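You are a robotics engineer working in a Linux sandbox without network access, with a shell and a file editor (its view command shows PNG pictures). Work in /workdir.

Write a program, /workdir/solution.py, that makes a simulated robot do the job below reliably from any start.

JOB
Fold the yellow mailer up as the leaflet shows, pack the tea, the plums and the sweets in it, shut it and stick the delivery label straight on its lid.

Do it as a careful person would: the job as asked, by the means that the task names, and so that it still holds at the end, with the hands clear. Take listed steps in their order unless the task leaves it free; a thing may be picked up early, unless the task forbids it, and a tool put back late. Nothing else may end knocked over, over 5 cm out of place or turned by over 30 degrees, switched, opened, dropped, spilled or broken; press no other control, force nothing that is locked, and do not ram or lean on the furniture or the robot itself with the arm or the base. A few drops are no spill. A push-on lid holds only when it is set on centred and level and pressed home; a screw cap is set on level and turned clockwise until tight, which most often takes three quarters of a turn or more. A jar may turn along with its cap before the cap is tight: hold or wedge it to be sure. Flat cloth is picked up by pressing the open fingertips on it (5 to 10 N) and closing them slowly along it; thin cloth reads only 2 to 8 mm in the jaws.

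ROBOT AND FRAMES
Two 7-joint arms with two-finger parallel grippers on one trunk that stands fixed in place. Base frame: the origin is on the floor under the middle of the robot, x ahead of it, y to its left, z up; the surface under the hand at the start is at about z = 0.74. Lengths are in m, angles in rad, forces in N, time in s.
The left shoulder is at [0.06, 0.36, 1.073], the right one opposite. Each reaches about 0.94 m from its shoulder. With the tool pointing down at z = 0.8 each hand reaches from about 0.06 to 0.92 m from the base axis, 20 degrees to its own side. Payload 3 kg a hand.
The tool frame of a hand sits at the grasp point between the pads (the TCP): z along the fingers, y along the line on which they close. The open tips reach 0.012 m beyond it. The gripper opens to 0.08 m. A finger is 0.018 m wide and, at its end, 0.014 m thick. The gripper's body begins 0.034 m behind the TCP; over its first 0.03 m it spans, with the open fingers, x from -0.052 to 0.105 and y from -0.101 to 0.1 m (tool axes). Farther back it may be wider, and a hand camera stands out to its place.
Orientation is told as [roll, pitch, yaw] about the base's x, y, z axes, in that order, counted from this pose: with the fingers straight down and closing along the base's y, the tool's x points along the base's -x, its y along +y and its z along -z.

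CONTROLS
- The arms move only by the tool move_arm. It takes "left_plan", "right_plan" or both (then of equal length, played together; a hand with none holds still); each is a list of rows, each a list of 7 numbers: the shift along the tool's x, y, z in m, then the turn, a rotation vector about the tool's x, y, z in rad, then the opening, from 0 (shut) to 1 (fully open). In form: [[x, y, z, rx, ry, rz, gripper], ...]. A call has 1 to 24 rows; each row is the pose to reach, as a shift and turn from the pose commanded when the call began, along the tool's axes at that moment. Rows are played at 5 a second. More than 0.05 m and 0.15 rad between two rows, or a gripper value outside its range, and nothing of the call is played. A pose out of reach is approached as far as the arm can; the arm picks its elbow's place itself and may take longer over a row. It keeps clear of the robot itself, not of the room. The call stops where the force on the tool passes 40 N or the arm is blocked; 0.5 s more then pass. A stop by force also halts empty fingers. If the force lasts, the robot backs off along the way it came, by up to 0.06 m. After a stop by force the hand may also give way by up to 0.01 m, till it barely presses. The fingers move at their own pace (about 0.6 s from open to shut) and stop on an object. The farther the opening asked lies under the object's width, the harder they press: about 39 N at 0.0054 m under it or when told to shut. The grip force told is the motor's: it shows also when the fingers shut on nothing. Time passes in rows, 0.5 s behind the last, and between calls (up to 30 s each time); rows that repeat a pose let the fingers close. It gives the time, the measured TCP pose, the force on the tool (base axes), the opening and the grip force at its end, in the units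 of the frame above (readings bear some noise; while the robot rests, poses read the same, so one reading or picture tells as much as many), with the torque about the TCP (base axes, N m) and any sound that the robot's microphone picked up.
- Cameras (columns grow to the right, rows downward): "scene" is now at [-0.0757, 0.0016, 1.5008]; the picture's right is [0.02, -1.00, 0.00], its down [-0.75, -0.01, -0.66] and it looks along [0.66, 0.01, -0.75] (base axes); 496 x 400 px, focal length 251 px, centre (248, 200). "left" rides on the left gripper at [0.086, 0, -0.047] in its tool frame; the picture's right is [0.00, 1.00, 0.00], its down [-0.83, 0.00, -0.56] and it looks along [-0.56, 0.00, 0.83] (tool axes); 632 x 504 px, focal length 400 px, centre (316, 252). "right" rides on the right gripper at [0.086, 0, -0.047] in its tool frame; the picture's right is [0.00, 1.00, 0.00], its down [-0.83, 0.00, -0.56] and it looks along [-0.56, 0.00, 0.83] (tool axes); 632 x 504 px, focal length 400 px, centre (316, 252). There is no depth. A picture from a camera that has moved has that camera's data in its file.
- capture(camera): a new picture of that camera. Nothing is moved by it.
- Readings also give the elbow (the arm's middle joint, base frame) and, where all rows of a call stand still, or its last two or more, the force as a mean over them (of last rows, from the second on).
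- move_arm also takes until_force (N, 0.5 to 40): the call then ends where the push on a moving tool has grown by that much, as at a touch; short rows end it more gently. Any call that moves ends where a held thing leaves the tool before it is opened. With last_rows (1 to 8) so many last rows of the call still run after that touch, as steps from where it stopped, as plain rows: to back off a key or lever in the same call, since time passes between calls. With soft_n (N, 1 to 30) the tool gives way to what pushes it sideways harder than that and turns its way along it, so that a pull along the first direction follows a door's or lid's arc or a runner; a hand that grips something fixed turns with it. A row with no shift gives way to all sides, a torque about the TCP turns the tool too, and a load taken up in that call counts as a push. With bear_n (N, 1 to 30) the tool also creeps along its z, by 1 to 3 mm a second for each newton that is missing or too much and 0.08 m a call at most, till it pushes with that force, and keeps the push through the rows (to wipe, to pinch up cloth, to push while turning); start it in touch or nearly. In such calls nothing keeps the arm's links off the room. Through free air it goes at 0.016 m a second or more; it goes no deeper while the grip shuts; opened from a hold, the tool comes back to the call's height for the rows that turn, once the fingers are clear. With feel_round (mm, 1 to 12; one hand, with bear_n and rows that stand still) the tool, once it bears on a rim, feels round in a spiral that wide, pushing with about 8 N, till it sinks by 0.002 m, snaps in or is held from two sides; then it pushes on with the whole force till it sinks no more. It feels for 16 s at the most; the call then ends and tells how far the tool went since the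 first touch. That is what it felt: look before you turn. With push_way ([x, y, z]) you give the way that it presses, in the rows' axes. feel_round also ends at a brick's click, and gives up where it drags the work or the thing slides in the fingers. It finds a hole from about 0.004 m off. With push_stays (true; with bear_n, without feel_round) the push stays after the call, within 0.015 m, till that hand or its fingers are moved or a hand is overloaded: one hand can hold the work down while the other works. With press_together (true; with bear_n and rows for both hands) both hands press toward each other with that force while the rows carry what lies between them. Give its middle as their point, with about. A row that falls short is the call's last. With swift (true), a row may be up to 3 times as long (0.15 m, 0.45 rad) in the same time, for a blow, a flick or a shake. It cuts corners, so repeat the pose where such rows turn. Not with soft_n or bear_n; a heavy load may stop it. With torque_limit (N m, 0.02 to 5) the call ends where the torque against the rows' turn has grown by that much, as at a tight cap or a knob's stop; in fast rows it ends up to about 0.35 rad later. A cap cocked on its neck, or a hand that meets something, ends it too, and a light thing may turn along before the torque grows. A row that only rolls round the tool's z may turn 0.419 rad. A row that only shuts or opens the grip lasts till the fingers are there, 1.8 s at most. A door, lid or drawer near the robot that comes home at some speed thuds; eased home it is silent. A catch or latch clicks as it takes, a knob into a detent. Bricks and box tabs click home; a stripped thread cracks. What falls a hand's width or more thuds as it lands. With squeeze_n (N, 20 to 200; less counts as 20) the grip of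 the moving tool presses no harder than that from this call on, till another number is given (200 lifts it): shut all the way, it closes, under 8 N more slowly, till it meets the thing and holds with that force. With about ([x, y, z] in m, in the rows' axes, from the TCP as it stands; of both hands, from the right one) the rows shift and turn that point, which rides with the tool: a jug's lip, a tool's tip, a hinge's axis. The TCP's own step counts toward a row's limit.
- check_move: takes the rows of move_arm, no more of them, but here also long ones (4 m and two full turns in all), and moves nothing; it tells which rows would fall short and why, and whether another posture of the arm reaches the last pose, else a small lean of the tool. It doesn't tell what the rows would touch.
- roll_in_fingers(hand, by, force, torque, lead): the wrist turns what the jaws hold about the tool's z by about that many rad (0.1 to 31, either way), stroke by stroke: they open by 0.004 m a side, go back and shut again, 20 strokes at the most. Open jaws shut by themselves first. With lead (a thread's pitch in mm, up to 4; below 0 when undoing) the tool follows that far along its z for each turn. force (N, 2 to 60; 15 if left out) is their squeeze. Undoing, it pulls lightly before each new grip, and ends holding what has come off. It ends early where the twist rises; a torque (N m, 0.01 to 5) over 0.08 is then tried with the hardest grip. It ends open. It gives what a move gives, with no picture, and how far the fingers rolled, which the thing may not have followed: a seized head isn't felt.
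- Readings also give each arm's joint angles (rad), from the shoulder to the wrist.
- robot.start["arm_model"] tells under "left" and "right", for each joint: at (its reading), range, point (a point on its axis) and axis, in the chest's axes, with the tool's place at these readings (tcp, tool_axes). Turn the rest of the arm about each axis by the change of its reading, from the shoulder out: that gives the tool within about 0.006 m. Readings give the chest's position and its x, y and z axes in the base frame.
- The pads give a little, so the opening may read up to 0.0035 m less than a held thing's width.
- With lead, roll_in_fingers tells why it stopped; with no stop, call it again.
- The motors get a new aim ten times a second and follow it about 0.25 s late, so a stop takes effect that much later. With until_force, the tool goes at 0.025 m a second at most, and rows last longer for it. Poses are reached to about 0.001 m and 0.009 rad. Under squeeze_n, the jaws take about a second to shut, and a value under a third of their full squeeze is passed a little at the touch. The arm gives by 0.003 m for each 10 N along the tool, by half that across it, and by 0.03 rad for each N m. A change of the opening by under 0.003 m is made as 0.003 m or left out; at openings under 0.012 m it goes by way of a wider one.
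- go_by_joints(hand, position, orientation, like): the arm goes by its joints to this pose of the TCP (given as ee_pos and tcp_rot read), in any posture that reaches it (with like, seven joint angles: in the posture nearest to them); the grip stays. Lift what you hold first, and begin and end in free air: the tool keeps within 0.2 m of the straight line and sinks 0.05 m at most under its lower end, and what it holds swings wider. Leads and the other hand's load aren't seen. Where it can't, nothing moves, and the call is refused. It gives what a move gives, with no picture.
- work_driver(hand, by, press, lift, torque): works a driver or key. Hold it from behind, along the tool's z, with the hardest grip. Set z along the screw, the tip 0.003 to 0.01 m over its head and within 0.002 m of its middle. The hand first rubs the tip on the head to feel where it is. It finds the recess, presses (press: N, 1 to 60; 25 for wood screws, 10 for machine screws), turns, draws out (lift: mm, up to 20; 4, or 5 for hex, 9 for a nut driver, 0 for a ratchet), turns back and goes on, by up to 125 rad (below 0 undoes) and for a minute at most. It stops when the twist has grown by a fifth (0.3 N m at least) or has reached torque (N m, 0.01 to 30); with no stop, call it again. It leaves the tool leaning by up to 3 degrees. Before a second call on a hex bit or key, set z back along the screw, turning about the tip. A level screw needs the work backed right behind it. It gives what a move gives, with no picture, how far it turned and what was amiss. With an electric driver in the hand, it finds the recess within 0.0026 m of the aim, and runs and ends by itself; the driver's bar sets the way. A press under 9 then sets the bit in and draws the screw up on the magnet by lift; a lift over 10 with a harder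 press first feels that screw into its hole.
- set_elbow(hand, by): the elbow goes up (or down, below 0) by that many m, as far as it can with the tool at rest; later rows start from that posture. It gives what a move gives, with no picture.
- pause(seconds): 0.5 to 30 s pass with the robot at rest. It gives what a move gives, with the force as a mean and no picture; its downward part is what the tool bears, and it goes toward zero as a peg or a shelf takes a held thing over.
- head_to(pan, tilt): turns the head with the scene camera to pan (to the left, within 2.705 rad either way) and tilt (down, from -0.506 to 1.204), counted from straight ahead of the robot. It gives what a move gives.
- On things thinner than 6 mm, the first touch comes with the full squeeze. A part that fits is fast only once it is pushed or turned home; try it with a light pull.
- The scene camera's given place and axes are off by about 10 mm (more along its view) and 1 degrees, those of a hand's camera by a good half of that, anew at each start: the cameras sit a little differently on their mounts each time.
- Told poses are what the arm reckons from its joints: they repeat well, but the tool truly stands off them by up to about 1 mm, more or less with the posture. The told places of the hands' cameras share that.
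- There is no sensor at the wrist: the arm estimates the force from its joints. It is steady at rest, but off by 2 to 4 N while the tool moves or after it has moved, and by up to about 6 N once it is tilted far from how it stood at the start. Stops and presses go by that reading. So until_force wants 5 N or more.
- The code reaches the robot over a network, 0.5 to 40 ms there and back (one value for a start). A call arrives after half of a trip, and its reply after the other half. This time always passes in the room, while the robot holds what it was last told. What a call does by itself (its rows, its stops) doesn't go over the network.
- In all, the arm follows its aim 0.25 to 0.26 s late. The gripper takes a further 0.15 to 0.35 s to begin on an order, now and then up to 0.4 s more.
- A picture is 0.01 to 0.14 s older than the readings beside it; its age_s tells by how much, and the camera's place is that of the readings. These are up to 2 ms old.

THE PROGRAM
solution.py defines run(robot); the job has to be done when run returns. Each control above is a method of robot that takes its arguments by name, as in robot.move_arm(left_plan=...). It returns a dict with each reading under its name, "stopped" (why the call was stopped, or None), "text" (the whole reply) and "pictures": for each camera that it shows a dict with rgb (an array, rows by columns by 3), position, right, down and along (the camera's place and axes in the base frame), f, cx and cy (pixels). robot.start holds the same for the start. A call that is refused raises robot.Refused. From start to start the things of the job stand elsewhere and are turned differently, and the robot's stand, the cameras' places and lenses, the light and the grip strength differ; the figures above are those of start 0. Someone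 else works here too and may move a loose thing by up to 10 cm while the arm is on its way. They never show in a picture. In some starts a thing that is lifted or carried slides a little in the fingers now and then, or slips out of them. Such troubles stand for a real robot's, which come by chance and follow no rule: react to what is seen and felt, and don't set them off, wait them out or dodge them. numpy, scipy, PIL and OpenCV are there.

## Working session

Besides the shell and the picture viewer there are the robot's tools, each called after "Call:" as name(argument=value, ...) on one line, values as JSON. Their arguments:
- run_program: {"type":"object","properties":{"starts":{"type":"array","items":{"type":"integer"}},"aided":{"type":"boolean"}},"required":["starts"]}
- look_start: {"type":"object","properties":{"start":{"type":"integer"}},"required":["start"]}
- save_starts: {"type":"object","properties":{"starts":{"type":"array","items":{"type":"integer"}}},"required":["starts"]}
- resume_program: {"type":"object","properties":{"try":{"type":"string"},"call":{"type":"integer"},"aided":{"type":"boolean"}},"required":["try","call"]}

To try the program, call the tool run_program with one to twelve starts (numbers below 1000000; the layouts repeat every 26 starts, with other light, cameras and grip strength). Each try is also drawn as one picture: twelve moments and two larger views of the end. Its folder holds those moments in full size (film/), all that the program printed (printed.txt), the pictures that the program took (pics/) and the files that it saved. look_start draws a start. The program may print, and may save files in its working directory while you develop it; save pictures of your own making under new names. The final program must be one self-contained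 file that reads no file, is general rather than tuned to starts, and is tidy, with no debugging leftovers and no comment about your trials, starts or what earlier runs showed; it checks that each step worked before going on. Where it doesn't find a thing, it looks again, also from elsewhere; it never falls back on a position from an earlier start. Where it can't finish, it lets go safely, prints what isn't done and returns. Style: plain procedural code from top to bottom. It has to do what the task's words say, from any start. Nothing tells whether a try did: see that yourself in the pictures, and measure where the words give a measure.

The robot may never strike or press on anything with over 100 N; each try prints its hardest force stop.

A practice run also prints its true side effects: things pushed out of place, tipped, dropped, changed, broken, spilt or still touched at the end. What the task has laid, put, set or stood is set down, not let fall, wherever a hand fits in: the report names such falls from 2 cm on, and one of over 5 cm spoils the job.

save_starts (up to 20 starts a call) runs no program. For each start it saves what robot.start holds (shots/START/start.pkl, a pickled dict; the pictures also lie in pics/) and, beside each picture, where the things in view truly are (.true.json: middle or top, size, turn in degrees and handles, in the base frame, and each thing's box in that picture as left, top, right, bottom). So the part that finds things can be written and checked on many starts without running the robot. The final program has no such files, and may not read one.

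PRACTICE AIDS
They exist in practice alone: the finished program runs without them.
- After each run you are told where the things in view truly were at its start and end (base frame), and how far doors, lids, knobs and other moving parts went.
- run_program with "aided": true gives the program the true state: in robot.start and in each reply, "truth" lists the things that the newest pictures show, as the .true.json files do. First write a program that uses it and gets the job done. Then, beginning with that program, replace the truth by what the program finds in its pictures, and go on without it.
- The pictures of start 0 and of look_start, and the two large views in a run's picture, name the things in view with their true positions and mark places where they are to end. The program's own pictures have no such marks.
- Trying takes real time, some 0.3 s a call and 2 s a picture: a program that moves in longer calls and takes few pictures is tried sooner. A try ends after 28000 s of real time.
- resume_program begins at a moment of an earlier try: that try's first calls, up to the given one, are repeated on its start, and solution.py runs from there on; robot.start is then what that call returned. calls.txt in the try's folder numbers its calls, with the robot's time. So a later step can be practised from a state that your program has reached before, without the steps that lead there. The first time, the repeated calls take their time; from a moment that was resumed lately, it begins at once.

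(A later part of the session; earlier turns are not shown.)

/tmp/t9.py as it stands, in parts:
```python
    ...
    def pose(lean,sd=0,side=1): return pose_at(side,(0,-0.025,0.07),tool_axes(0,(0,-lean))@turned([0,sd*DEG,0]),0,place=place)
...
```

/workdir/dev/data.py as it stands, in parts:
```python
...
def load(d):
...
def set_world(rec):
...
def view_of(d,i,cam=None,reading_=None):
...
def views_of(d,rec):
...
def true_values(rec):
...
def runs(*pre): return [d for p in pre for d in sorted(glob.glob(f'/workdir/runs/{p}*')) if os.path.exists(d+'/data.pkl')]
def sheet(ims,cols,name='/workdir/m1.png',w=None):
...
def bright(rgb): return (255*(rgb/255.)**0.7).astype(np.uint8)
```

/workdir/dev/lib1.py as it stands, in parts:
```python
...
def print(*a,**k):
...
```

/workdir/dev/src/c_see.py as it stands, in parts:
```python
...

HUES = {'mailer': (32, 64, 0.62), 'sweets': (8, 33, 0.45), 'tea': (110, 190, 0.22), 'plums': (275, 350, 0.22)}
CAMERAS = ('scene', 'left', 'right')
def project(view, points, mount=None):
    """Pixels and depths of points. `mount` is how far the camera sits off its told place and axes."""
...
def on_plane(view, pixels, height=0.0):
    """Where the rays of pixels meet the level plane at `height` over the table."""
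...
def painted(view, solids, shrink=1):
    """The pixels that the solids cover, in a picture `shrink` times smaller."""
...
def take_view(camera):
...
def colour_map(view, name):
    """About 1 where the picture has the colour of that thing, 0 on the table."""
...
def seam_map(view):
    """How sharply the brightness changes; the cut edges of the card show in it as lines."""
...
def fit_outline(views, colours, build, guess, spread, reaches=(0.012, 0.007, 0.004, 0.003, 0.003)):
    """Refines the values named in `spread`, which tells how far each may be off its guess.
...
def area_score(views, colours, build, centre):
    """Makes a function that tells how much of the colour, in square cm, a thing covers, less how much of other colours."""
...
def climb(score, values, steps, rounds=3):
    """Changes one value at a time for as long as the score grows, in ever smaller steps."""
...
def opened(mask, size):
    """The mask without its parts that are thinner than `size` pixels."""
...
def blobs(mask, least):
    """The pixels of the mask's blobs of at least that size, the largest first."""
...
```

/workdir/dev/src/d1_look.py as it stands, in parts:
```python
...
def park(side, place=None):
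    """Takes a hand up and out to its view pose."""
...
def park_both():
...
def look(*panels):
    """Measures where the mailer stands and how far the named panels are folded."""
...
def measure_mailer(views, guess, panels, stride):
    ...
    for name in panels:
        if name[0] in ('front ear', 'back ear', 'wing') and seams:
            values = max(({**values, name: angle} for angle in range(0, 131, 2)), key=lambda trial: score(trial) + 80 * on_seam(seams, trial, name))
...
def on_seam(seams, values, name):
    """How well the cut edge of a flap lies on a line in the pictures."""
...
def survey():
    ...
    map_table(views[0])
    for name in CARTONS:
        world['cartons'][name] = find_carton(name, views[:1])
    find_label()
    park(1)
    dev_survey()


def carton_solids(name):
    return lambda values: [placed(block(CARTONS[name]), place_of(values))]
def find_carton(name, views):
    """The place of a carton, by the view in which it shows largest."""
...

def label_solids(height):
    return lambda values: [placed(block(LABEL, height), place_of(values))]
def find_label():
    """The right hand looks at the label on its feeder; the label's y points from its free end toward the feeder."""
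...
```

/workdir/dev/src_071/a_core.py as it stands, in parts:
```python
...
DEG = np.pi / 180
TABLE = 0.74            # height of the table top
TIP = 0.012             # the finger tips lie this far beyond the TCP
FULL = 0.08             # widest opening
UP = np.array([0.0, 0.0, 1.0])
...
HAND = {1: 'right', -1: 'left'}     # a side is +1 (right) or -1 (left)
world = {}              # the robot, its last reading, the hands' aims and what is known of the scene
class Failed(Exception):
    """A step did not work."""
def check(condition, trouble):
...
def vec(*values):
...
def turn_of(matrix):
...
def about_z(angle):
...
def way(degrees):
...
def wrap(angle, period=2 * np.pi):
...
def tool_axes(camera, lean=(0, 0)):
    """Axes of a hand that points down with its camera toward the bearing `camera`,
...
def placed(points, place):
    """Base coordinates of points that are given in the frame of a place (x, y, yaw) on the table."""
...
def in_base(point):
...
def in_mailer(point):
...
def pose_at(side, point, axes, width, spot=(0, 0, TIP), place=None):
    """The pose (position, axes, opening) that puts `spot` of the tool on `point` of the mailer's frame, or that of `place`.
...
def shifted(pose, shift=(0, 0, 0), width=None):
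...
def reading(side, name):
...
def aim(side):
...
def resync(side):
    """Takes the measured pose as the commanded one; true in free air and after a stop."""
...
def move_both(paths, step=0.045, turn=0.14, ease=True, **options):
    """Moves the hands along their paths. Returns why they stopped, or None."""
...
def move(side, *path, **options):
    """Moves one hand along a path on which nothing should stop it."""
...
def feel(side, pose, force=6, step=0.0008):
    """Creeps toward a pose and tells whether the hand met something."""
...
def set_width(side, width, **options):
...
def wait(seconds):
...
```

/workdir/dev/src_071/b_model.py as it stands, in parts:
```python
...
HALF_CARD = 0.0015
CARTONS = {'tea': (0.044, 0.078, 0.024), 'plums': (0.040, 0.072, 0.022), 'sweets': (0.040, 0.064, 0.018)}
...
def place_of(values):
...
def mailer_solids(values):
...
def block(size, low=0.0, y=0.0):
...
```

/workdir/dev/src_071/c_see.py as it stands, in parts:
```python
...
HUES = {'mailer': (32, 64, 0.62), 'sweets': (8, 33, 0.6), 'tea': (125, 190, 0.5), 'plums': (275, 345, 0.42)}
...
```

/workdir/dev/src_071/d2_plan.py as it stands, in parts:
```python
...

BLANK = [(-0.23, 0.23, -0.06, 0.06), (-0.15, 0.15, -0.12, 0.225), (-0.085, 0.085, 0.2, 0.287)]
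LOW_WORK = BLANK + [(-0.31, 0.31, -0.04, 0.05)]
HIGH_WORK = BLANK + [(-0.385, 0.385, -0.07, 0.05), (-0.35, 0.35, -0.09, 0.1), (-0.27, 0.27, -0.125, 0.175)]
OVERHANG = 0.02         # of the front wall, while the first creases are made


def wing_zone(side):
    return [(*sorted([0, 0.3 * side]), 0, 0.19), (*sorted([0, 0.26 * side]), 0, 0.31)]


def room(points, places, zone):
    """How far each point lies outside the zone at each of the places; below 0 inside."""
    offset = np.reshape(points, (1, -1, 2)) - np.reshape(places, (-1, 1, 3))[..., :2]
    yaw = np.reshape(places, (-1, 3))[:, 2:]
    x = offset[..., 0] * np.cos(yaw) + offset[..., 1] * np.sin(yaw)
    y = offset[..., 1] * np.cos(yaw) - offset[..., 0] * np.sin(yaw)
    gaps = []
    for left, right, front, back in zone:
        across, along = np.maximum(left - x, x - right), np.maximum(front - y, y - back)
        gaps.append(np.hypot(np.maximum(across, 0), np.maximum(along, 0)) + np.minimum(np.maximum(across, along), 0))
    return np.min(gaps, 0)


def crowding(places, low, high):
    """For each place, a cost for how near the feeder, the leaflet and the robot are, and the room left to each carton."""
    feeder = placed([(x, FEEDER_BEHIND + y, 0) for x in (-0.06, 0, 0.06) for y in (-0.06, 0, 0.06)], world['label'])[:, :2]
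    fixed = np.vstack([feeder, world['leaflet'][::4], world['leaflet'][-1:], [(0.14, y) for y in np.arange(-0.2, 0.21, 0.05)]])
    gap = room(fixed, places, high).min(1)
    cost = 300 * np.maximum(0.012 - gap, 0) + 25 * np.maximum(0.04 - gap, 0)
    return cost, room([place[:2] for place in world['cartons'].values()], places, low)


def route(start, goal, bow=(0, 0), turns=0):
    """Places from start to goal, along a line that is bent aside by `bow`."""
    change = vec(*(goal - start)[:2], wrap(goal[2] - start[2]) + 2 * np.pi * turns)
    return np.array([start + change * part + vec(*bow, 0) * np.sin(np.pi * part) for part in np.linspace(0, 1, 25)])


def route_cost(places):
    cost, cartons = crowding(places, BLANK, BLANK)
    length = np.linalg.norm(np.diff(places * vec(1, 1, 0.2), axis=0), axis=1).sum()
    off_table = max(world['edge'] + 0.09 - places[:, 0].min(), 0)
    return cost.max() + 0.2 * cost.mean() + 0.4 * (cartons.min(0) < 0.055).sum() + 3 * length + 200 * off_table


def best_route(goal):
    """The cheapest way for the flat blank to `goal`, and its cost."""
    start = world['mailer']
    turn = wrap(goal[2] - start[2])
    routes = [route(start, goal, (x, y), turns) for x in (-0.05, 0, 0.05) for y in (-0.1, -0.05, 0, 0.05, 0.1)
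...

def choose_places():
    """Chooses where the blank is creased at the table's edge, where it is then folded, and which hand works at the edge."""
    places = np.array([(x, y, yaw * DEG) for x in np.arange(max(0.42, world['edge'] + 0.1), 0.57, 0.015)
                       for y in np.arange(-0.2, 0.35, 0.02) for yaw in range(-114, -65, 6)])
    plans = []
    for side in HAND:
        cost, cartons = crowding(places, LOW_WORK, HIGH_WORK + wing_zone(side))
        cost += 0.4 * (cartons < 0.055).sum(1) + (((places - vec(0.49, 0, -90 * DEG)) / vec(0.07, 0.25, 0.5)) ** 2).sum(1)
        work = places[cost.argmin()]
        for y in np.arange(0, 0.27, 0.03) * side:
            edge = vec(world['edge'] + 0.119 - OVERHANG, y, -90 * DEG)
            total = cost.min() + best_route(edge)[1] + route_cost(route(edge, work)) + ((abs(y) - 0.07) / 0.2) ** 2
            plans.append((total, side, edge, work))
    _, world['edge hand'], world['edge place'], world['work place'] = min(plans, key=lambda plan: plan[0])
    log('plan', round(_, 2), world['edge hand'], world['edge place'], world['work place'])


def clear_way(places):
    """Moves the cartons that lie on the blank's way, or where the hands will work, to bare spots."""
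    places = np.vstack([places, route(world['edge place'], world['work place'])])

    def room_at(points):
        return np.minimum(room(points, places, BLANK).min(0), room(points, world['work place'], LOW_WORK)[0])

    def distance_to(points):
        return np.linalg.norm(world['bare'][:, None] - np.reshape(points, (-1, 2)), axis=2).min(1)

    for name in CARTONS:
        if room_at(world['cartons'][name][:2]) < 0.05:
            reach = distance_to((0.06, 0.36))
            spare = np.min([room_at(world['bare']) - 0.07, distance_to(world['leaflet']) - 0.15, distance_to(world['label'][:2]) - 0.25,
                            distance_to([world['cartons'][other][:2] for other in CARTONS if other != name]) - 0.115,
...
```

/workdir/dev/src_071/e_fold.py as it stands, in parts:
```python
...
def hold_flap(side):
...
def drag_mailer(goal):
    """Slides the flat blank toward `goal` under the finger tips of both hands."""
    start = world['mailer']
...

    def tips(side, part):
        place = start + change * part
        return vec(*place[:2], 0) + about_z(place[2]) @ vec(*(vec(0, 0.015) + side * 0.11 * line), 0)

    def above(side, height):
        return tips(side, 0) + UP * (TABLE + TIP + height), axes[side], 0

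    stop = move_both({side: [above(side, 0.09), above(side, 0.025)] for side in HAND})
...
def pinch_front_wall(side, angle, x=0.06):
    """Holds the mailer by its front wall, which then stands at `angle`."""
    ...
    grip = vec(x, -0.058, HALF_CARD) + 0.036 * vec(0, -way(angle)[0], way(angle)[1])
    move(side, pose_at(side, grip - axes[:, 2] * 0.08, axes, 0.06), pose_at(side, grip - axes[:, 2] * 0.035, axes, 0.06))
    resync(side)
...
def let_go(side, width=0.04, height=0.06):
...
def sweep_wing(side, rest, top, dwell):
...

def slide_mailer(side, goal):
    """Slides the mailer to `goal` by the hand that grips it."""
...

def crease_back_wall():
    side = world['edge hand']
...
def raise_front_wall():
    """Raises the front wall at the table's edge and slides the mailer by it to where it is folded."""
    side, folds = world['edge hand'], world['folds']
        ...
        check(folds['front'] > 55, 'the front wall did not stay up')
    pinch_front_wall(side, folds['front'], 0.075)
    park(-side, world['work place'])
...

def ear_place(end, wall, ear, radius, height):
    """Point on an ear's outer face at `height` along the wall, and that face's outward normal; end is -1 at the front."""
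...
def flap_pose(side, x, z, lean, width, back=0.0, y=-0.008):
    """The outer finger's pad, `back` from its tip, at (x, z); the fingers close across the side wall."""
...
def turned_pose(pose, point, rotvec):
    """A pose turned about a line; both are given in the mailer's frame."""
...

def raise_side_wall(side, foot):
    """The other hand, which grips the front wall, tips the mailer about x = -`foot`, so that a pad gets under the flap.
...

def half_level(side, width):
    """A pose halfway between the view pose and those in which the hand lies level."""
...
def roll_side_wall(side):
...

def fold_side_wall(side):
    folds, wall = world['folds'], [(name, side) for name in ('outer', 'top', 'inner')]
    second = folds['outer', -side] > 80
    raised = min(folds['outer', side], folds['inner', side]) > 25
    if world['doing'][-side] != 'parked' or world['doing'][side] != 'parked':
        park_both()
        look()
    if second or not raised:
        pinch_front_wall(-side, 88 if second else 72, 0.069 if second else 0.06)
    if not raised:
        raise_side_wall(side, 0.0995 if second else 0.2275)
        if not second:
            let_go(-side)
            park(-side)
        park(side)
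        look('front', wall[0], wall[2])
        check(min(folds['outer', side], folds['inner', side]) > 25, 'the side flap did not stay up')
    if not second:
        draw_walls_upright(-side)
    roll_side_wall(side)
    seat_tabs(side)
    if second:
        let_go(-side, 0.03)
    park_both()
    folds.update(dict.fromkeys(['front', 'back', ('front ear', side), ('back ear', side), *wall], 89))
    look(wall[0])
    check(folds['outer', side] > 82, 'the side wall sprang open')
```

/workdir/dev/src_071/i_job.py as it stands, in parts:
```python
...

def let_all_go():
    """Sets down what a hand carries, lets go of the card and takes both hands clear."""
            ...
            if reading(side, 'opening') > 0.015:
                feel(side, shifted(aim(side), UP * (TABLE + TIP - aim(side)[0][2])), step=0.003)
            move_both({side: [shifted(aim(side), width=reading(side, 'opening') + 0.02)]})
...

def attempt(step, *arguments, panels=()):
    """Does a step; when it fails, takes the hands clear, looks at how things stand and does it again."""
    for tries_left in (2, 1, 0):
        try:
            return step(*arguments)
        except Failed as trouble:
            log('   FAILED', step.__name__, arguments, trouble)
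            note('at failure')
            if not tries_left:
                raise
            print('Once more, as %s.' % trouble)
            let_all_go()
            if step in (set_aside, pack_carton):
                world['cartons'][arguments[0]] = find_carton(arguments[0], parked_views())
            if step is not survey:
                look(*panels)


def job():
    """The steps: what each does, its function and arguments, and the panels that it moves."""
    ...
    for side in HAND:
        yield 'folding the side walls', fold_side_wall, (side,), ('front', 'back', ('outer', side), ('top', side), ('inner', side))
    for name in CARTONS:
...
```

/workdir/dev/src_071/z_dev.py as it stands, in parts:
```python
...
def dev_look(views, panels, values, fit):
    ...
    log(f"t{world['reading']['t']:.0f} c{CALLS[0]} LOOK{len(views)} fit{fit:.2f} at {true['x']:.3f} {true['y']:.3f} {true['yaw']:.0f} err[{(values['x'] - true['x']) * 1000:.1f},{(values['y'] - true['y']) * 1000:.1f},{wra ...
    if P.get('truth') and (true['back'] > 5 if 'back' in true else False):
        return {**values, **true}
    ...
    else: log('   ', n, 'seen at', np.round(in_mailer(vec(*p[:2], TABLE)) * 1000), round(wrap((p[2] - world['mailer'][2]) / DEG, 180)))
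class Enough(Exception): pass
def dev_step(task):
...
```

```bash
cd /workdir && sed -i "s/if name\[0\] in ('front ear', 'back ear', 'wing') and seams:/if name[0] in ('front ear', 'back ear', 'wing', 'inner') and seams:/" dev/src/d1_look.py && python3 dev/relook.py 069 | grep -oE "069_start[0-9]+|[RL]out=[0-9+-]+ [RL]inn=[0-9+-]+" | tr '\n' ';'
cat > /tmp/u1.py <<'E'
exec(open('/workdir/dev/data.py').read())
d='/workdir/runs/069_start17'; D,S,fs=load(d)
rec=[r for r in D if r['call']==206][0]
vs=views_of(d,rec); true=true_values(rec)
print({nm(k):v for k,v in true.items() if k[1]==1})
colours=[colour_map(v,'mailer') for v in vs]; sc=area_score(vs,colours,mailer_solids,in_base((0,0,0)))
seams=[(v,seam_map(v)) for v in vs if v['camera']!='scene']
for a in range(0,100,8):
    t={**true,('top',1):0,('inner',1):a}; print(a,round(sc(t),1),round(80*on_seam(seams,t,('inner',1)),1),end=' | ')
ims=[]
for v in vs:
    im=bright(v['rgb']).copy()
    for so in mailer_solids(true): cv2.polylines(im,[cv2.convexHull(project(v,so)[0].astype(np.int32))],True,(255,0,0),1)
    ims.append(im)
sheet(ims,3,w=500)
E
python3 /tmp/u1.py
```

```text
069_start0;Rout=32-0 Rinn=48+2;Rout=10-0 Rinn=71+1;069_start12;Rout=38-0 Rinn=48+6;Lout=39-1 Linn=47+3;069_start17;Rout=37+1 Rinn=49-1;Lout=40-1 Linn=46+4;069_start25;069_start5;Rout=38-0 Rinn=49+3;Lout=38-1 Linn=49+5;069_start7;Rout=39-0 Rinn=47+3;Lout=37-1 Linn=50+8;Traceback (most recent call last):
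  File "/tmp/u1.py", line 5, in <module>
    print({nm(k):v for k,v in true.items() if k[1]==1})
                                              ~^^^
IndexError: string index out of range
```

View /workdir/m1.png

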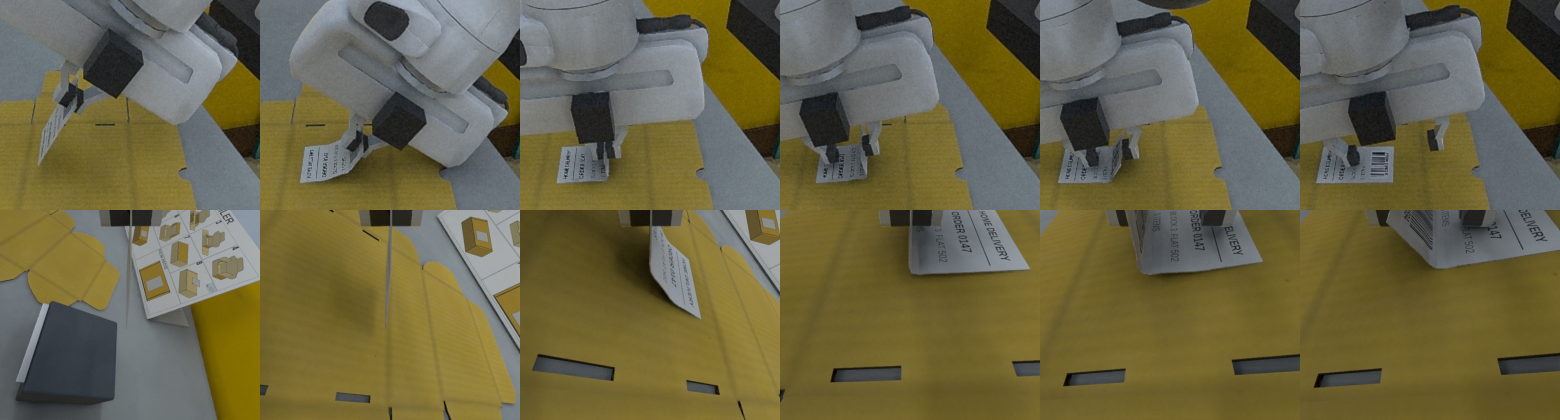

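```bash
cd /workdir && python3 - <<'E'
p='dev/src/d1_look.py'; s=open(p).read()
a=s.index('def carton_solids(name):'); b=s.index('def label_solids(height):')
s=s[:a]+'''def find_carton(name, views, low=0.0):
    """The place of a carton whose underside is `low` over the table, by the view in which it shows largest."""
    def solids(values):
        return [placed(block(CARTONS[name], low), place_of(values))]

    found = []
    for view in views:
        patches = cv2.morphologyEx((colour_map(view, name) > 1).astype(np.uint8), cv2.MORPH_CLOSE, np.ones((3, 3)))
        for pixels in blobs(opened(patches & ~view['hidden'], 2 if view['camera'] == 'scene' else 7), 25):
            hull = cv2.convexHull(pixels.astype(np.int32))
            outline = on_plane(view, hull[:, 0].astype(float), low + 0.015)[:, :2].astype(np.float32)
            (x, y), size, _ = cv2.minAreaRect(outline)
            if 0.02 < min(size) < 0.09 and 0.045 < max(size) < 0.125 and 0 < x - world['edge'] < 0.6 and abs(y) < 0.66:
                found.append((len(pixels), view, hull, x, y))
    if not found:
        return None
    _, view, hull, x, y = max(found, key=lambda entry: entry[0])
    colour = cv2.fillConvexPoly(np.zeros_like(view['value']), hull, 1)
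    score = area_score([{**view, 'table': True}], [colour], solids, vec(x, y, TABLE))
    guess = max(({'x': x, 'y': y, 'yaw': yaw} for yaw in range(0, 180, 10)), key=score)
    guess = climb(score, guess, {'x': 0.004, 'y': 0.004, 'yaw': 5})[0]
    return place_of(fit_outline([view], [cv2.blur(colour, (3, 3))], solids, guess, {'x': 0.005, 'y': 0.005, 'yaw': 8})[0])


'''+s[b:]
open(p,'w').write(s)
E
cat > /tmp/u2.py <<'E'
exec(open('/workdir/dev/data.py').read())
import itertools
H0=dict(HUES)
for lo in (0.55,0.8,1.0):
  for k in CARTONS: HUES[k]=(*H0[k][:2],H0[k][2]*lo if lo<1 else H0[k][2])
  print('--',lo)
  for d in runs('069'):
    D,S,fs=load(d); out=[]
    rec=D[-1]; 
    for i,sh in enumerate(S):
        if sh['camera']!='left' or not sh['truth']: continue
        p=np.array(sh['reading']['left_ee_pos'])
        for t in sh['truth']:
            if t['name'] in CARTONS and np.linalg.norm(p[:2]-t['centre'][:2])<0.045 and p[2]<0.9:
                r=[r for r in D if r['call']<=sh['call']][-1]; set_world(r); v=view_of(d,i)
                f=find_carton(t['name'],[v],t['centre'][2]-0.74-CARTONS[t['name']][2]/2)
                out.append(f"c{sh['call']}{t['name'][0]} "+('NONE' if f is None else f"{np.round((f[:2]-t['centre'][:2])*1000).astype(int).tolist()} {wrap(f[2]/DEG-t['yaw'],180):.0f}"))
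    print(d[-2:],' | '.join(out))
E
python3 /tmp/u2.py
```

```text
-- 0.55
t0 c21p [2, 0] 0 | c35p [1, -1] -0 | c37p [1, 0] -0 | c49s [0, -1] -0
12 c23t [0, 0] -0 | c35p [0, -1] 0 | c51p [0, -1] -0 | c53p [0, -1] 0 | c106s [0, -1] 0 | c373t [1, 0] 0 | c383t NONE | c396p [1, -1] -0 | c406p [10, -1] -0 | c413s [1, -1] 0 | c423s [2, 5] -13
17 c21t [0, -1] -0 | c33p [-1, -1] -0 | c45s [0, -1] 1 | c307t [-1, -1] -0
25 c21t [0, 0] 0 | c33s [0, -1] 0
t5 c267t [0, -1] -0
t7 c21t [-1, -1] 0 | c33s [0, 1] 0 | c301t [-1, 0] -0
-- 0.8
t0 c21p [2, 0] -0 | c35p [1, -4] -2 | c37p [1, 0] -0 | c49s [0, -1] 0
12 c23t [0, 0] -0 | c35p [0, -1] 1 | c51p [1, -1] -1 | c53p [1, -1] 0 | c106s [0, -1] 0 | c373t [1, -1] 0 | c383t NONE | c396p [1, -1] -0 | c406p [10, -1] -0 | c413s [1, -1] 0 | c423s [2, 5] -12
17 c21t [0, -1] 0 | c33p [-1, -1] 0 | c45s [0, -1] 0 | c307t [-1, -1] -0
25 c21t [0, 0] 0 | c33s [0, -2] 0
t5 c267t [-1, 1] 3
t7 c21t [-1, -1] 0 | c33s [1, 1] 0 | c301t [-2, 0] -1
-- 1.0
t0 c21p [2, 0] -0 | c35p [3, -7] -0 | c37p [1, -2] -3 | c49s [2, -3] 2
12 c23t [0, -1] -1 | c35p [0, 0] 2 | c51p [2, -5] 0 | c53p [3, -1] 0 | c106s [1, -1] 1 | c373t [2, -1] 3 | c383t NONE | c396p [1, 1] 2 | c406p [10, -1] -0 | c413s [1, -1] 0 | c423s [3, 0] 0
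17 c21t [0, -1] 0 | c33p [-1, -1] 0 | c45s [0, -1] 0 | c307t [-1, -1] -0
25 c21t [0, 0] 0 | c33s [0, -2] 0
t5 c267t [1, -2] -3
t7 c21t [-1, -2] 1 | c33s [0, 1] 1 | c301t [0, -1] 2
```

```bash
cd /workdir && sed -i 's/(colour_map(view, name) > 1).astype/(colour_map(view, name) > 0.55).astype/' dev/src/d1_look.py && cat > /tmp/u3.py <<'E'
exec(open('/workdir/dev/data.py').read())
d='/workdir/runs/069_start12'; D,S,fs=load(d); ims=[]
for i,sh in enumerate(S):
    if sh['call'] in (373,383,406,423) and sh['camera']=='left':
        r=[r for r in D if r['call']<=sh['call']][-1]; set_world(r); v=view_of(d,i)
        ims.append(bright(v['rgb']))
        m=np.dstack([colour_map(v,k)>0.55 for k in ('sweets','tea','plums')]).astype(np.uint8)*255; m[v['hidden']]=90; ims.append(m)
        for t in sh['truth']:
            if t['name'] in CARTONS and sh['call']>380:
                px=project(v,np.array(t['centre'])+[0,0,0.01])[0].astype(int)
                if 0<px[0]<630 and 0<px[1]<500:
                    sl=np.s_[max(px[1]-15,0):px[1]+15,px[0]-25:px[0]+25]; print(sh['call'],t['name'],np.round(in_mailer(t['centre'])*1000),np.percentile(v['hue'][sl],[10,50,90]).round(),np.percentile(v['saturation'][sl],[10,50,90]).round(2))
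sheet(ims[0::2]+ims[1::2],4,w=380)
E
python3 /tmp/u3.py
```

```text
383 tea [-39.   2.  15.] [ 71. 100. 122.] [0.1  0.19 0.4 ]
406 tea [-39.   2.  15.] [ 81. 117. 139.] [0.08 0.16 0.46]
406 plums [41.  3. 14.] [ 10.  24. 347.] [0.15 0.21 0.52]
423 tea [-52.   1.  15.] [ 76. 102. 127.] [0.09 0.18 0.4 ]
423 plums [51.  3. 14.] [  9.  24. 348.] [0.15 0.21 0.5 ]
423 sweets [ 2.  2. 12.] [23. 26. 28.] [0.21 0.35 0.88]
```

View /workdir/m1.png

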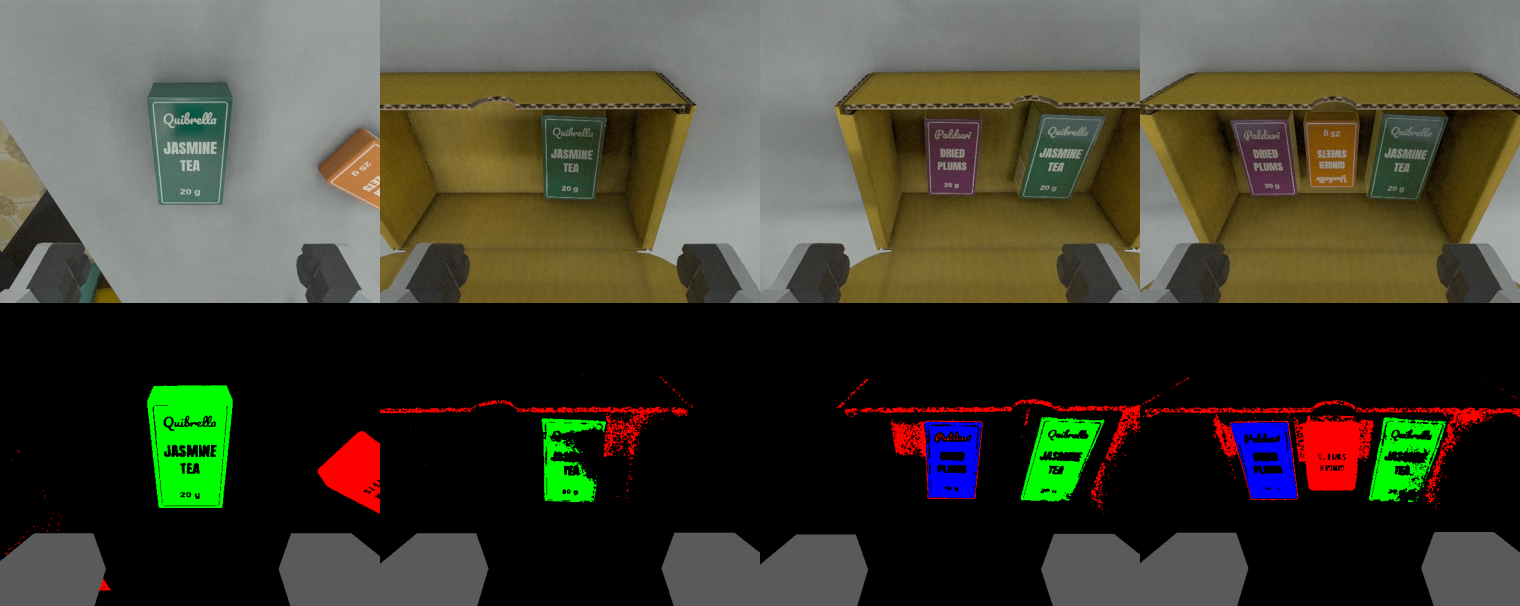

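```bash
cd /workdir && cat > dev/src/f_pack.py <<'E'
# ---------------------------------------------------------------- packing
# The left hand handles the cartons.

FLOOR = 0.003           # the top of the mailer's base
BITE = 0.007            # so much of a carton's height is gripped, which keeps the palm over the walls
BERTHS = {'tea': -0.039, 'plums': 0.041, 'sweets': 0.002}


def at_height(pose, height, width=None):
    """A pose with the finger tips that high over the table."""
    return shifted(pose, UP * (TABLE + TIP + height - pose[0][2]), width)


def round_the_lid(pose):
    """The pose, moved far enough to the left for the hand to pass the lid."""
    x, y, z = in_mailer(pose[0])
    return in_base((min(x, -0.29) if world['folds']['back'] > 45 else x, y, z)), pose[1], pose[2]


def seek_carton(name):
    """Looks for a carton from two places high over the table."""
    for x, aside in [(0.42, 0.3), (0.52, 0.1)]:
        high = vec(x, min(world['mailer'][1] + aside, 0.5), TABLE + 0.42), tool_axes(180, (15, 0)), FULL
        move(-1, at_height(aim(-1), 0.36), high)
        place = find_carton(name, [take_view('scene'), take_view('left')])
        if place is not None:
            world['cartons'][name] = place
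            return
    raise Failed('the %s was not seen' % name)


def carton_grip(name, place, bearing):
    width, _, height = CARTONS[name]
    axes = tool_axes(bearing)
    return vec(*place[:2], TABLE + height - BITE + TIP) + 0.006 * axes[:, 0], axes, width + 0.016


def stand_over(name):
    """Lowers the open hand toward a carton and looks at it again at each stage. Returns the hand's bearing."""
    bearing = 135
    for _ in range(8):
        place, (position, axes, _) = world['cartons'][name], aim(-1)
        bearing += wrap(place[2] / DEG + 90 - bearing, 180)
        grip = carton_grip(name, place, bearing)
        off, height = np.linalg.norm((position - grip[0])[:2]), position[2] - grip[0][2]
        over = off < 0.015 and height < 0.08 and np.linalg.norm(turn_of(grip[1] @ axes.T)) < 0.3
        if over and height < 0.03:
            return bearing
        hover = shifted(grip, UP * (0.025 if over else 0.07), FULL)
        if height > 0.08:
            move(-1, round_the_lid(at_height(hover, max(0.13, height))), round_the_lid(at_height(hover, 0.13)), hover)
        else:
            move(-1, shifted(aim(-1), UP * max(hover[0][2] - position[2], 0)), hover)
        place = find_carton(name, [take_view('left')])
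        if place is None:
            move(-1, round_the_lid(at_height(hover, 0.13)))
            seek_carton(name)
        else:
            world['cartons'][name] = place
        dev_carton(name)
    raise Failed('the %s could not be made out' % name)


def carry(*path, **options):
    move(-1, *path, **options)
    check(reading(-1, 'opening') > 0.015, 'the carton slipped out of the fingers')


def pick_carton(name):
    bearing = stand_over(name)
    grip = carton_grip(name, world['cartons'][name], bearing)
    move(-1, shifted(grip, UP * 0.018))
    resync(-1)
    check(not feel(-1, grip, force=8, step=0.004), 'the fingers met something beside the %s' % name)
    set_width(-1, 0, squeeze_n=20)
    note('gripped ' + name, -1)
    check(abs(reading(-1, 'opening') - CARTONS[name][0]) < 0.007, 'the %s was not gripped' % name)
    carry(shifted(aim(-1), UP * 0.01), at_height(aim(-1), 0.052), step=0.02)
    return bearing


def set_aside(name, spot):
    bearing = pick_carton(name)
    place = vec(*spot, world['cartons'][name][2])
    down = shifted(carton_grip(name, place, bearing), width=0)
    carry(at_height(down, 0.052), shifted(down, UP * 0.015), step=0.03)
    feel(-1, shifted(down, -UP * 0.002), step=0.0015)
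    world['cartons'][name] = place
    let_go(-1, CARTONS[name][0] + 0.012)
    park(-1)


def in_tray(x, height, width, y=-0.002):
    """The finger tips across the tray; higher up they keep farther from the lid."""
    return pose_at(-1, (-x, np.interp(height, [0.088, 0.095], [y, -0.025]), height), tool_axes(-90), width)


def is_packed(name):
    """Looks down into the tray for the carton's colour."""
    move(-1, in_tray(0, 0.12, FULL))
    view = take_view('left')
    inside = painted(view, [placed(block((0.17, 0.1, 0), 0.025), world['mailer'])]) & ~view['hidden']
    lit = view['value'] > 0.55 * np.median(view['value'][inside])
    share = opened((colour_map(view, name) > 0.55) & lit, 3)[inside].mean()
    log('   share', name, round(share, 3))
    return share > 0.05


def lower_into_tray(name):
    """Carries the held carton over its berth, allows for how it has slid in the fingers, and sets it down."""
    width, _, height = CARTONS[name]
    x, low = BERTHS[name], FLOOR + (CARTONS['tea'][2] + 0.002 if name == 'sweets' else height - BITE)
    carry(round_the_lid(aim(-1)), at_height(in_tray(-0.27, 0.096, 0), 0.052), in_tray(-0.22, 0.096, 0), in_tray(x, 0.096, 0), step=0.04)
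    resync(-1)
    place = find_carton(name, [take_view('left')], 0.096 + BITE - height)
    slid = (0, 0) if place is None else in_mailer(vec(*place[:2], TABLE))[:2] - (x, -0.019)
    log('   in hand', np.round(np.array(slid) * 1000, 1), place is None)
    y = np.clip(-0.002 - slid[1] * (abs(slid[0]) < 0.006), -0.022, 0.002)
    carry(in_tray(x, 0.088, 0, y), in_tray(x, low + 0.016, 0, y), step=0.012)
    feel(-1, in_tray(x, low - 0.001, 0, y), step=0.0015)
    note('down ' + name, -1)
    set_width(-1, width + 0.005)
    move(-1, shifted(aim(-1), UP * 0.012), in_tray(x, 0.088, width + 0.005, y), in_tray(x, 0.11, width + 0.005), step=0.02)


def spread_cartons():
    """Pushes the first two cartons apart with the backs of the fingers."""
    x = BERTHS['sweets']
    move(-1, in_tray(x, 0.096, 0), in_tray(x, 0.088, 0), in_tray(x, 0.056, 0), step=0.02)
    if not feel(-1, in_tray(x, 0.020, 0), force=8, step=0.003):
        move_both({-1: [in_tray(x, 0.020, width) for width in (0.014, 0.021, 0.028, 0.028, 0.022)]})
    note('spread', -1)
    move(-1, *[in_tray(x, height, aim(-1)[2]) for height in (0.088, 0.096, 0.12)], step=0.02)


def pack_carton(name):
    if world['again']:
        move(-1, in_tray(-0.27, 0.13, FULL))
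    if not (world['again'] and is_packed(name)):
        if world['again']:
            move(-1, in_tray(-0.27, 0.13, FULL))
        pick_carton(name)
        lower_into_tray(name)
        check(is_packed(name), 'the %s is not in the mailer' % name)
    dev_packed()
    if name == 'plums':
        spread_cartons()
    move(-1, in_tray(-0.27, 0.13, FULL))
    if name == 'sweets':
        park(-1)
        look()


E
python3 - <<'E'
p='/workdir/dev/src/c_see.py'; s=open(p).read()
s=s.replace("'tea': (110, 190, 0.22)","'tea': (80, 190, 0.22)")
open(p,'w').write(s)

p='/workdir/dev/src/d1_look.py'; s=open(p).read()
s=s.replace('''    for name in CARTONS:
        world['cartons'][name] = find_carton(name, views[:1])
    find_label()
    park(1)
''','''    for name in CARTONS:
        world['cartons'][name] = find_carton(name, views[:1])
        if world['cartons'][name] is None:
            seek_carton(name)
    find_label()
    park_both()
''')
open(p,'w').write(s)

p='/workdir/dev/src/d2_plan.py'; s=open(p).read()
a=s.index('BLANK = ['); b=s.index('def room(points')
s=s[:a]+'''BLANK = [(-0.23, 0.23, -0.06, 0.06), (-0.15, 0.15, -0.12, 0.225), (-0.085, 0.085, 0.2, 0.287)]
TRAY = [(-0.23, 0.23, -0.06, 0.06), (-0.15, 0.15, -0.12, 0.175)]
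LOW_WORK = TRAY + [(-0.31, 0.31, -0.04, 0.05)]
HIGH_WORK = TRAY + [(-0.385, 0.385, -0.07, 0.05), (-0.35, 0.35, -0.09, 0.1), (-0.27, 0.27, -0.125, 0.175)]
SHOULDERS = {side: vec(0.06, -0.36 * side) for side in HAND}
OVERHANG = 0.02         # of the front wall, while the first creases are made


def wing_zones(side):
    """The zones that low and high things have to keep out of while that hand raises the back wall."""
    def beside(reach, front, back):
        return (*sorted([0, reach * side]), front, back)

    low = BLANK + [beside(0.19, 0.15, 0.25), beside(-0.31, -0.04, 0.05)]
    return low, low + [beside(0.3, 0, 0.19), beside(0.26, 0, 0.31), beside(0.21, -0.16, 0), beside(-0.26, -0.11, 0.11)]


def feeder_points():
    return placed([(x, y, 0) for x in (-0.06, 0, 0.06) for y in (-0.016, 0.043, 0.102)] + [(-0.03, -0.04, 0), (0.03, -0.04, 0)],
                  world['label'])[:, :2]


'''+s[b:]
a=s.index('def crowding('); b=s.index('def route(start')
s=s[:a]+'''def crowding(places, low, high):
    """For each place, a cost for how near the feeder, the leaflet and the robot are, and the room left to each carton."""
    fixed = np.vstack([feeder_points(), world['leaflet'][::4], world['leaflet'][-1:], [(0.14, y) for y in np.arange(-0.2, 0.21, 0.05)]])
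    gap = room(fixed, places, high).min(1)
    cost = 300 * np.maximum(0.012 - gap, 0) + 25 * np.maximum(0.04 - gap, 0)
    return cost, room([place[:2] for place in world['cartons'].values()], places, low)


def place_cost(places, low, high, best_x):
    """A cost for working at each of the places: what is in the way, and how far it is from where the arms work best."""
    cost, cartons = crowding(places, low, high)
    return cost + 0.4 * (cartons < 0.055).sum(1) + (((places - vec(best_x, 0, -90 * DEG)) / vec(0.07, 0.25, 0.45)) ** 2).sum(1)


def reach_cost(places):
    """A cost for each place at which a hand would fold too near its shoulder or too far from it."""
    cost = 0
    for side, shoulder in SHOULDERS.items():
        def reach(x, y):
            return room(shoulder, places, [(side * x, side * x, y, y)])[:, 0]
        cost += 30 * np.maximum(0.45 - reach(0.07, -0.07), 0) + 60 * np.maximum(0.36 - reach(0.24, -0.05), 0)
        cost += 60 * np.maximum(reach(0, 0) - 0.76, 0)
    return cost


'''+s[b:]
a=s.index('def choose_places'); b=s.index('    def distance_to(points)')
s=s[:a]+'''def choose_places():
    """Chooses where the blank is creased at the table's edge and by which hand, where its back wall is raised,
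    and where the rest is done."""
    places = np.array([(x, y, yaw * DEG) for x in np.arange(max(0.42, world['edge'] + 0.1), 0.6, 0.015)
                       for y in np.arange(-0.2, 0.35, 0.02) for yaw in range(-114, -65, 6)])
    work_cost = place_cost(places, LOW_WORK, HIGH_WORK, 0.54) + reach_cost(places)
    plans = []
    for side in HAND:
        wing_cost = place_cost(places, *wing_zones(side), 0.49)
        for work in (work_cost.argmin(), (work_cost + wing_cost).argmin()):
            apart = np.linalg.norm((places - places[work]) * vec(1, 1, 0.2), axis=1)
            cost = work_cost[work] + wing_cost + 3 * apart + 0.4 * (apart > 0)
            wing = places[cost.argmin()]
            for y in np.arange(0, 0.27, 0.03) * side:
                edge = vec(world['edge'] + 0.119 - OVERHANG, y, -90 * DEG)
                total = cost.min() + best_route(edge)[1] + route_cost(route(edge, wing)) + ((abs(y) - 0.07) / 0.2) ** 2
                plans.append((total, side, edge, wing, places[work]))
    _, world['edge hand'], world['edge place'], world['wing place'], world['work place'] = min(plans, key=lambda plan: plan[0])
    log('plan', round(_, 2), world['edge hand'], *[np.round(world[k + ' place'] / vec(1, 1, DEG), 3) for k in ('edge', 'wing', 'work')])


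def clear_way(places):
    """Moves the cartons that lie on the blank's way, or where the hands will work, to bare spots."""
    zones = [(np.vstack([places, route(world['edge place'], world['wing place'])]), BLANK),
             (world['wing place'], wing_zones(world['edge hand'])[0]),
             (route(world['wing place'], world['work place']), TRAY), (world['work place'], LOW_WORK)]

    def room_at(points):
        return np.min([room(points, where, zone).min(0) for where, zone in zones], 0)

'''+s[b:]
s=s.replace("reach = distance_to((0.06, 0.36))","reach = distance_to(SHOULDERS[-1])")
open(p,'w').write(s)

p='/workdir/dev/src/e_fold.py'; s=open(p).read()
s=s.replace('''    def tips(side, part):
        place = start + change * part
        return vec(*place[:2], 0) + about_z(place[2]) @ vec(*(vec(0, 0.015) + side * 0.11 * line), 0)

    def above(side, height):
        return tips(side, 0) + UP * (TABLE + TIP + height), axes[side], 0
''','''    def contact(side, aside):
        return vec(0, 0.015) + (side * 0.11 - aside) * line

    def cramped(aside):
        camera = np.array([placed(vec(*contact(1, aside), 0), start + change * part)[:2] for part in (0, 0.4, 0.8, 1.15)]) - vec(0, 0.085)
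        gap = np.linalg.norm(camera[:, None] - feeder_points(), axis=2).min()
        return max(0.075 - gap, 0) + 0.1 * aside + (room(contact(-1, aside), vec(0, 0, 0), BLANK)[0, 0] > -0.015)

    aside = min((0, 0.02, 0.04, 0.06), key=cramped)

    def tips(side, part):
        return placed(vec(*contact(side, aside), 0), start + change * part)

    def above(side, height):
        return tips(side, 0) + UP * (TIP + height), axes[side], 0
''')
s=s.replace('''    """Slides the flat blank toward `goal` under the finger tips of both hands."""''','''    """Slides the flat blank toward `goal` under the finger tips of both hands, which keep aside from the feeder."""''')
s=s.replace("grip - axes[:, 2] * 0.08, axes, 0.06), pose_at(side, grip - axes[:, 2] * 0.035","grip - axes[:, 2] * 0.055 + UP * 0.02, axes, 0.06), pose_at(side, grip - axes[:, 2] * 0.035")
a=s.index('def slide_mailer('); b=s.index('def crease_back_wall')
s=s[:a]+'''def slide_mailer(goal):
    """Slides the mailer to `goal` by its front wall; the other hand then holds it down there."""
    side = world['edge hand']
    pinch_front_wall(side, world['folds']['front'], 0.075)
    park(-side, goal)
    start, held = world['mailer'], aim(side)
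    turn = about_z(wrap(goal[2] - start[2]))
    move(side, (vec(*goal[:2], 0) + turn @ (held[0] - vec(*start[:2], 0)) + UP * 0.001, turn @ held[1], 0), step=0.012)
    world['mailer'] = goal
    look()
    hold_flap(-side)
    let_go(side)
    park(side)
    look('front')
    check(np.linalg.norm((world['mailer'] - goal) * vec(1, 1, 0.2)) < 0.025, 'the mailer did not slide along')


'''+s[b:]
a=s.index('    pinch_front_wall(side, folds[\'front\'], 0.075)'); b=s.index('def ear_place(')
s=s[:a]+'''    slide_mailer(world['wing place'])


def raise_back_wall():
    side, folds = world['edge hand'], world['folds']
    if folds['back'] < 55:
        hold_flap(-side)
        sweep_wing(side, folds['back'] + 2, 130, 12)
        park(side)
        look('back', 'lid')
        check(folds['back'] > 55, 'the back wall did not stay up')
    if np.linalg.norm((world['mailer'] - world['work place']) * vec(1, 1, 0.2)) > 0.012:
        slide_mailer(world['work place'])


'''+s[b:]
s=s.replace('''"""Raises the front wall at the table's edge and slides the mailer by it to where it is folded."""''','''"""Raises the front wall at the table's edge and slides the mailer back onto the table."""''')

# side wall: lifting and bending apart, so that a second try can begin with the flap already up
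a=s.index('def raise_side_wall('); b=s.index('def half_level(')
s=s[:a]+'''def gripped_flap(side, outer, inner, width=0.0):
    """The fingers on the inner wall, with the outer and the inner wall at these angles to the table."""
    x, z = vec(0.098, HALF_CARD) + 0.061 * way(outer) + 0.007 * way(outer + 10) + 0.033 * way(inner)
    return pose_at(side, (x, -0.015, z), tool_axes(-90, (90 - inner, 0)), width)


def lift_flap(side, foot):
    """The other hand, which grips the front wall, tips the mailer about x = -`foot`, so that a pad gets under the flap.
    The flap is then carried up till it stands between the fingers."""
    def under(angle, gap=0.0):
        lean = np.interp(angle, [40, 66], [25, 14])
        x, z = vec(0.098, HALF_CARD) + 0.129 * way(angle) + HALF_CARD * way(angle - 90) - gap * way(180 - lean)
        return flap_pose(side, x, z, lean, np.interp(angle, [38, 62], [FULL, 0.016]), np.interp(angle, [40, 66], [0.013, 0.028]), -0.015)

    level = aim(-side)
    move(-side, turned_pose(level, (-side * foot, 0, 0), vec(0, -side * 0.027 / (0.2275 + foot), 0)), step=0.004, turn=0.02)
    note('tipped', side)
    start = under(11, 0.010)
    move(side, shifted(start, UP * 0.09), shifted(start, -start[1][:, 2] * 0.03))
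    resync(side)
    move(side, start, under(11), step=0.006)
    move(-side, shifted(level, -UP * 0.001), step=0.004, turn=0.02)
    note('under', side)
    move(side, *[under(angle) for angle in range(14, 45, 3)], ease=False)
    note('flap 44', side)
    move(side, *[under(angle) for angle in range(45, 67, 3)], gripped_flap(side, 56, 76, 0.016), ease=False)
    note('flap up', side)


def bend_flap(side, start):
    """Pinches the inner wall, which stands at the angles `start`, and creases it inward; then it creases the outer wall."""
    def bend(*corners):
        steps = [vec(*a) + (vec(*b) - a) * part for a, b in zip(corners, corners[1:]) for part in (0.25, 0.5, 0.75, 1)]
        move(side, *[gripped_flap(side, *angles) for angles in steps], ease=False)

    set_width(side, 0)
    check(0.001 < reading(side, 'opening') < 0.008, 'the side flap was not gripped')
    bend(start, (76, 82), (50, 56), (28, 50))
    note('down', side)
    bend((28, 50), (16, 58), (12, 82), (12, 108))
    note('bent', side)
    wait(4)
    bend((12, 108), (45, 110), (76, 114))
    note('up', side)
    wait(2)
    bend((76, 114), (44, 92))
    let_go(side, 0.03, 0.05)
    note('flap rest', side)


def raise_side_wall(side, foot):
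    outer = world['folds']['outer', side]
    start = outer, outer + world['folds']['inner', side]
    if start[1] < 45:
        lift_flap(side, foot)
        start = 56, 76
    else:
        grip = gripped_flap(side, *start, 0.05)
        move(side, shifted(grip, -grip[1][:, 2] * 0.06 + UP * 0.03), shifted(grip, -grip[1][:, 2] * 0.04))
        resync(side)
        move(side, grip, step=0.01)
    bend_flap(side, start)


'''+s[b:]
a=s.index('def fold_side_wall(')
s=s[:a]+'''def fold_side_wall(side):
    folds, wall = world['folds'], [(name, side) for name in ('outer', 'inner', 'top')]
    second, creased = ('latched', -side) in world, ('creased', side) in world
    if world['doing'][-side] != 'parked' or world['doing'][side] != 'parked':
        park_both()
        look()
    if ('latched', side) not in world:
        if second or not creased:
            pinch_front_wall(-side, 88 if second else 72, 0.069 if second else 0.06)
        if not creased:
            raise_side_wall(side, 0.0995 if second else 0.2275)
            if not second:
                let_go(-side)
                park(-side)
            park(side)
            look(*['front'] * (not second), *wall[:2])
            check(min(folds[panel] for panel in wall[:2]) > 25, 'the side flap did not stay up')
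            world['creased', side] = True
        if not second:
            draw_walls_upright(-side)
        roll_side_wall(side)
        seat_tabs(side)
        if second:
            let_go(-side, 0.03)
        park_both()
    folds.update(dict.fromkeys(['front', 'back', ('front ear', side), ('back ear', side), *wall], 89))
    look(wall[0])
    check(folds['outer', side] > 82, 'the side wall sprang open')
    world['latched', side] = True


'''
s=s.replace('''    if ('latched', side) not in world:
        if second or not creased:
            pinch_front_wall(-side, 88 if second else 72, 0.069 if second else 0.06)
        if not creased:
            raise_side_wall(side, 0.0995 if second else 0.2275)
            if not second:
                let_go(-side)
                park(-side)
            park(side)
            look(*['front'] * (not second), *wall[:2])
            check(min(folds[panel] for panel in wall[:2]) > 25, 'the side flap did not stay up')
            world['creased', side] = True
        if not second:
            draw_walls_upright(-side)
        roll_side_wall(side)
        seat_tabs(side)
        if second:
            let_go(-side, 0.03)
        park_both()
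''','''    if not creased:
        pinch_front_wall(-side, 88 if second else 72, 0.069 if second else 0.06)
        raise_side_wall(side, 0.0995 if second else 0.2275)
        if not second:
            let_go(-side)
            park(-side)
        park(side)
        look(*['front'] * (not second), *wall[:2])
        check(min(folds[panel] for panel in wall[:2]) > 25, 'the side flap did not stay up')
        world['creased', side] = True
    elif folds['outer', side] < 85 and second:
        pinch_front_wall(-side, 88, 0.069)
    if folds['outer', side] < 85:
        if not second:
            draw_walls_upright(-side)
        roll_side_wall(side)
        seat_tabs(side)
        if second:
            let_go(-side, 0.03)
        park_both()
''')
open(p,'w').write(s)

p='/workdir/dev/src/i_job.py'; s=open(p).read()
a=s.index('def attempt('); b=s.index('def job():')
s=s[:a]+'''def attempt(step, *arguments, panels=()):
    """Does a step; when it fails, takes the hands clear, looks at how things stand and does it again."""
    for count in range(TRIES):
        try:
            if count:
                let_all_go()
                if step is not survey:
                    look(*panels)
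            world['again'] = count > 0
            return step(*arguments)
        except Failed as trouble:
            log('   FAILED', step.__name__, arguments, trouble)
            note('at failure')
            if count == TRIES - 1:
                raise
            print('Once more, as %s.' % trouble)


'''+s[b:]
s=s.replace('''def let_all_go():''','''TRIES = 4


def let_all_go():''')
s=s.replace("('front', 'back', ('outer', side), ('top', side), ('inner', side))","('front', 'back', ('outer', side), ('inner', side))")
s=s.replace("feel(side, shifted(aim(side), UP * (TABLE + TIP - aim(side)[0][2])), step=0.003)","feel(side, at_height(aim(side), 0), step=0.003)")
open(p,'w').write(s)

p='/workdir/dev/src/z_dev.py'; s=open(p).read()
s=s.replace('''class Enough(Exception)''','''def dev_packed():
    log('    tray', *[f"{n}{np.round(in_mailer(TRUE[n]['centre']) * 1000).astype(int).tolist()}" for n in CARTONS if n in TRUE and abs(in_mailer(TRUE[n]['centre'])[0]) < 0.12])
class Enough(Exception)''')
s=s.replace("if P.get('truth') and (true['back'] > 5 if 'back' in true else False):","if P.get('truth') and true.get('back', 0) > 5 and true.get('lid', 0) < 60:")
open(p,'w').write(s)
E
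grep -n "FEEDER_BEHIND" dev/src/*.py dev/mock.py | cut -c1-120
```

```text
dev/src/b_model.py:9:FEEDER_BEHIND = 0.043   # from the middle of the label to that of its feeder
dev/mock.py:54:        things=[([placed([(x,y,z) for x in(-.21,.21) for y,z in((-0.04,0),(0.04,0.265))],vec(*lf[:2],lf[2
```

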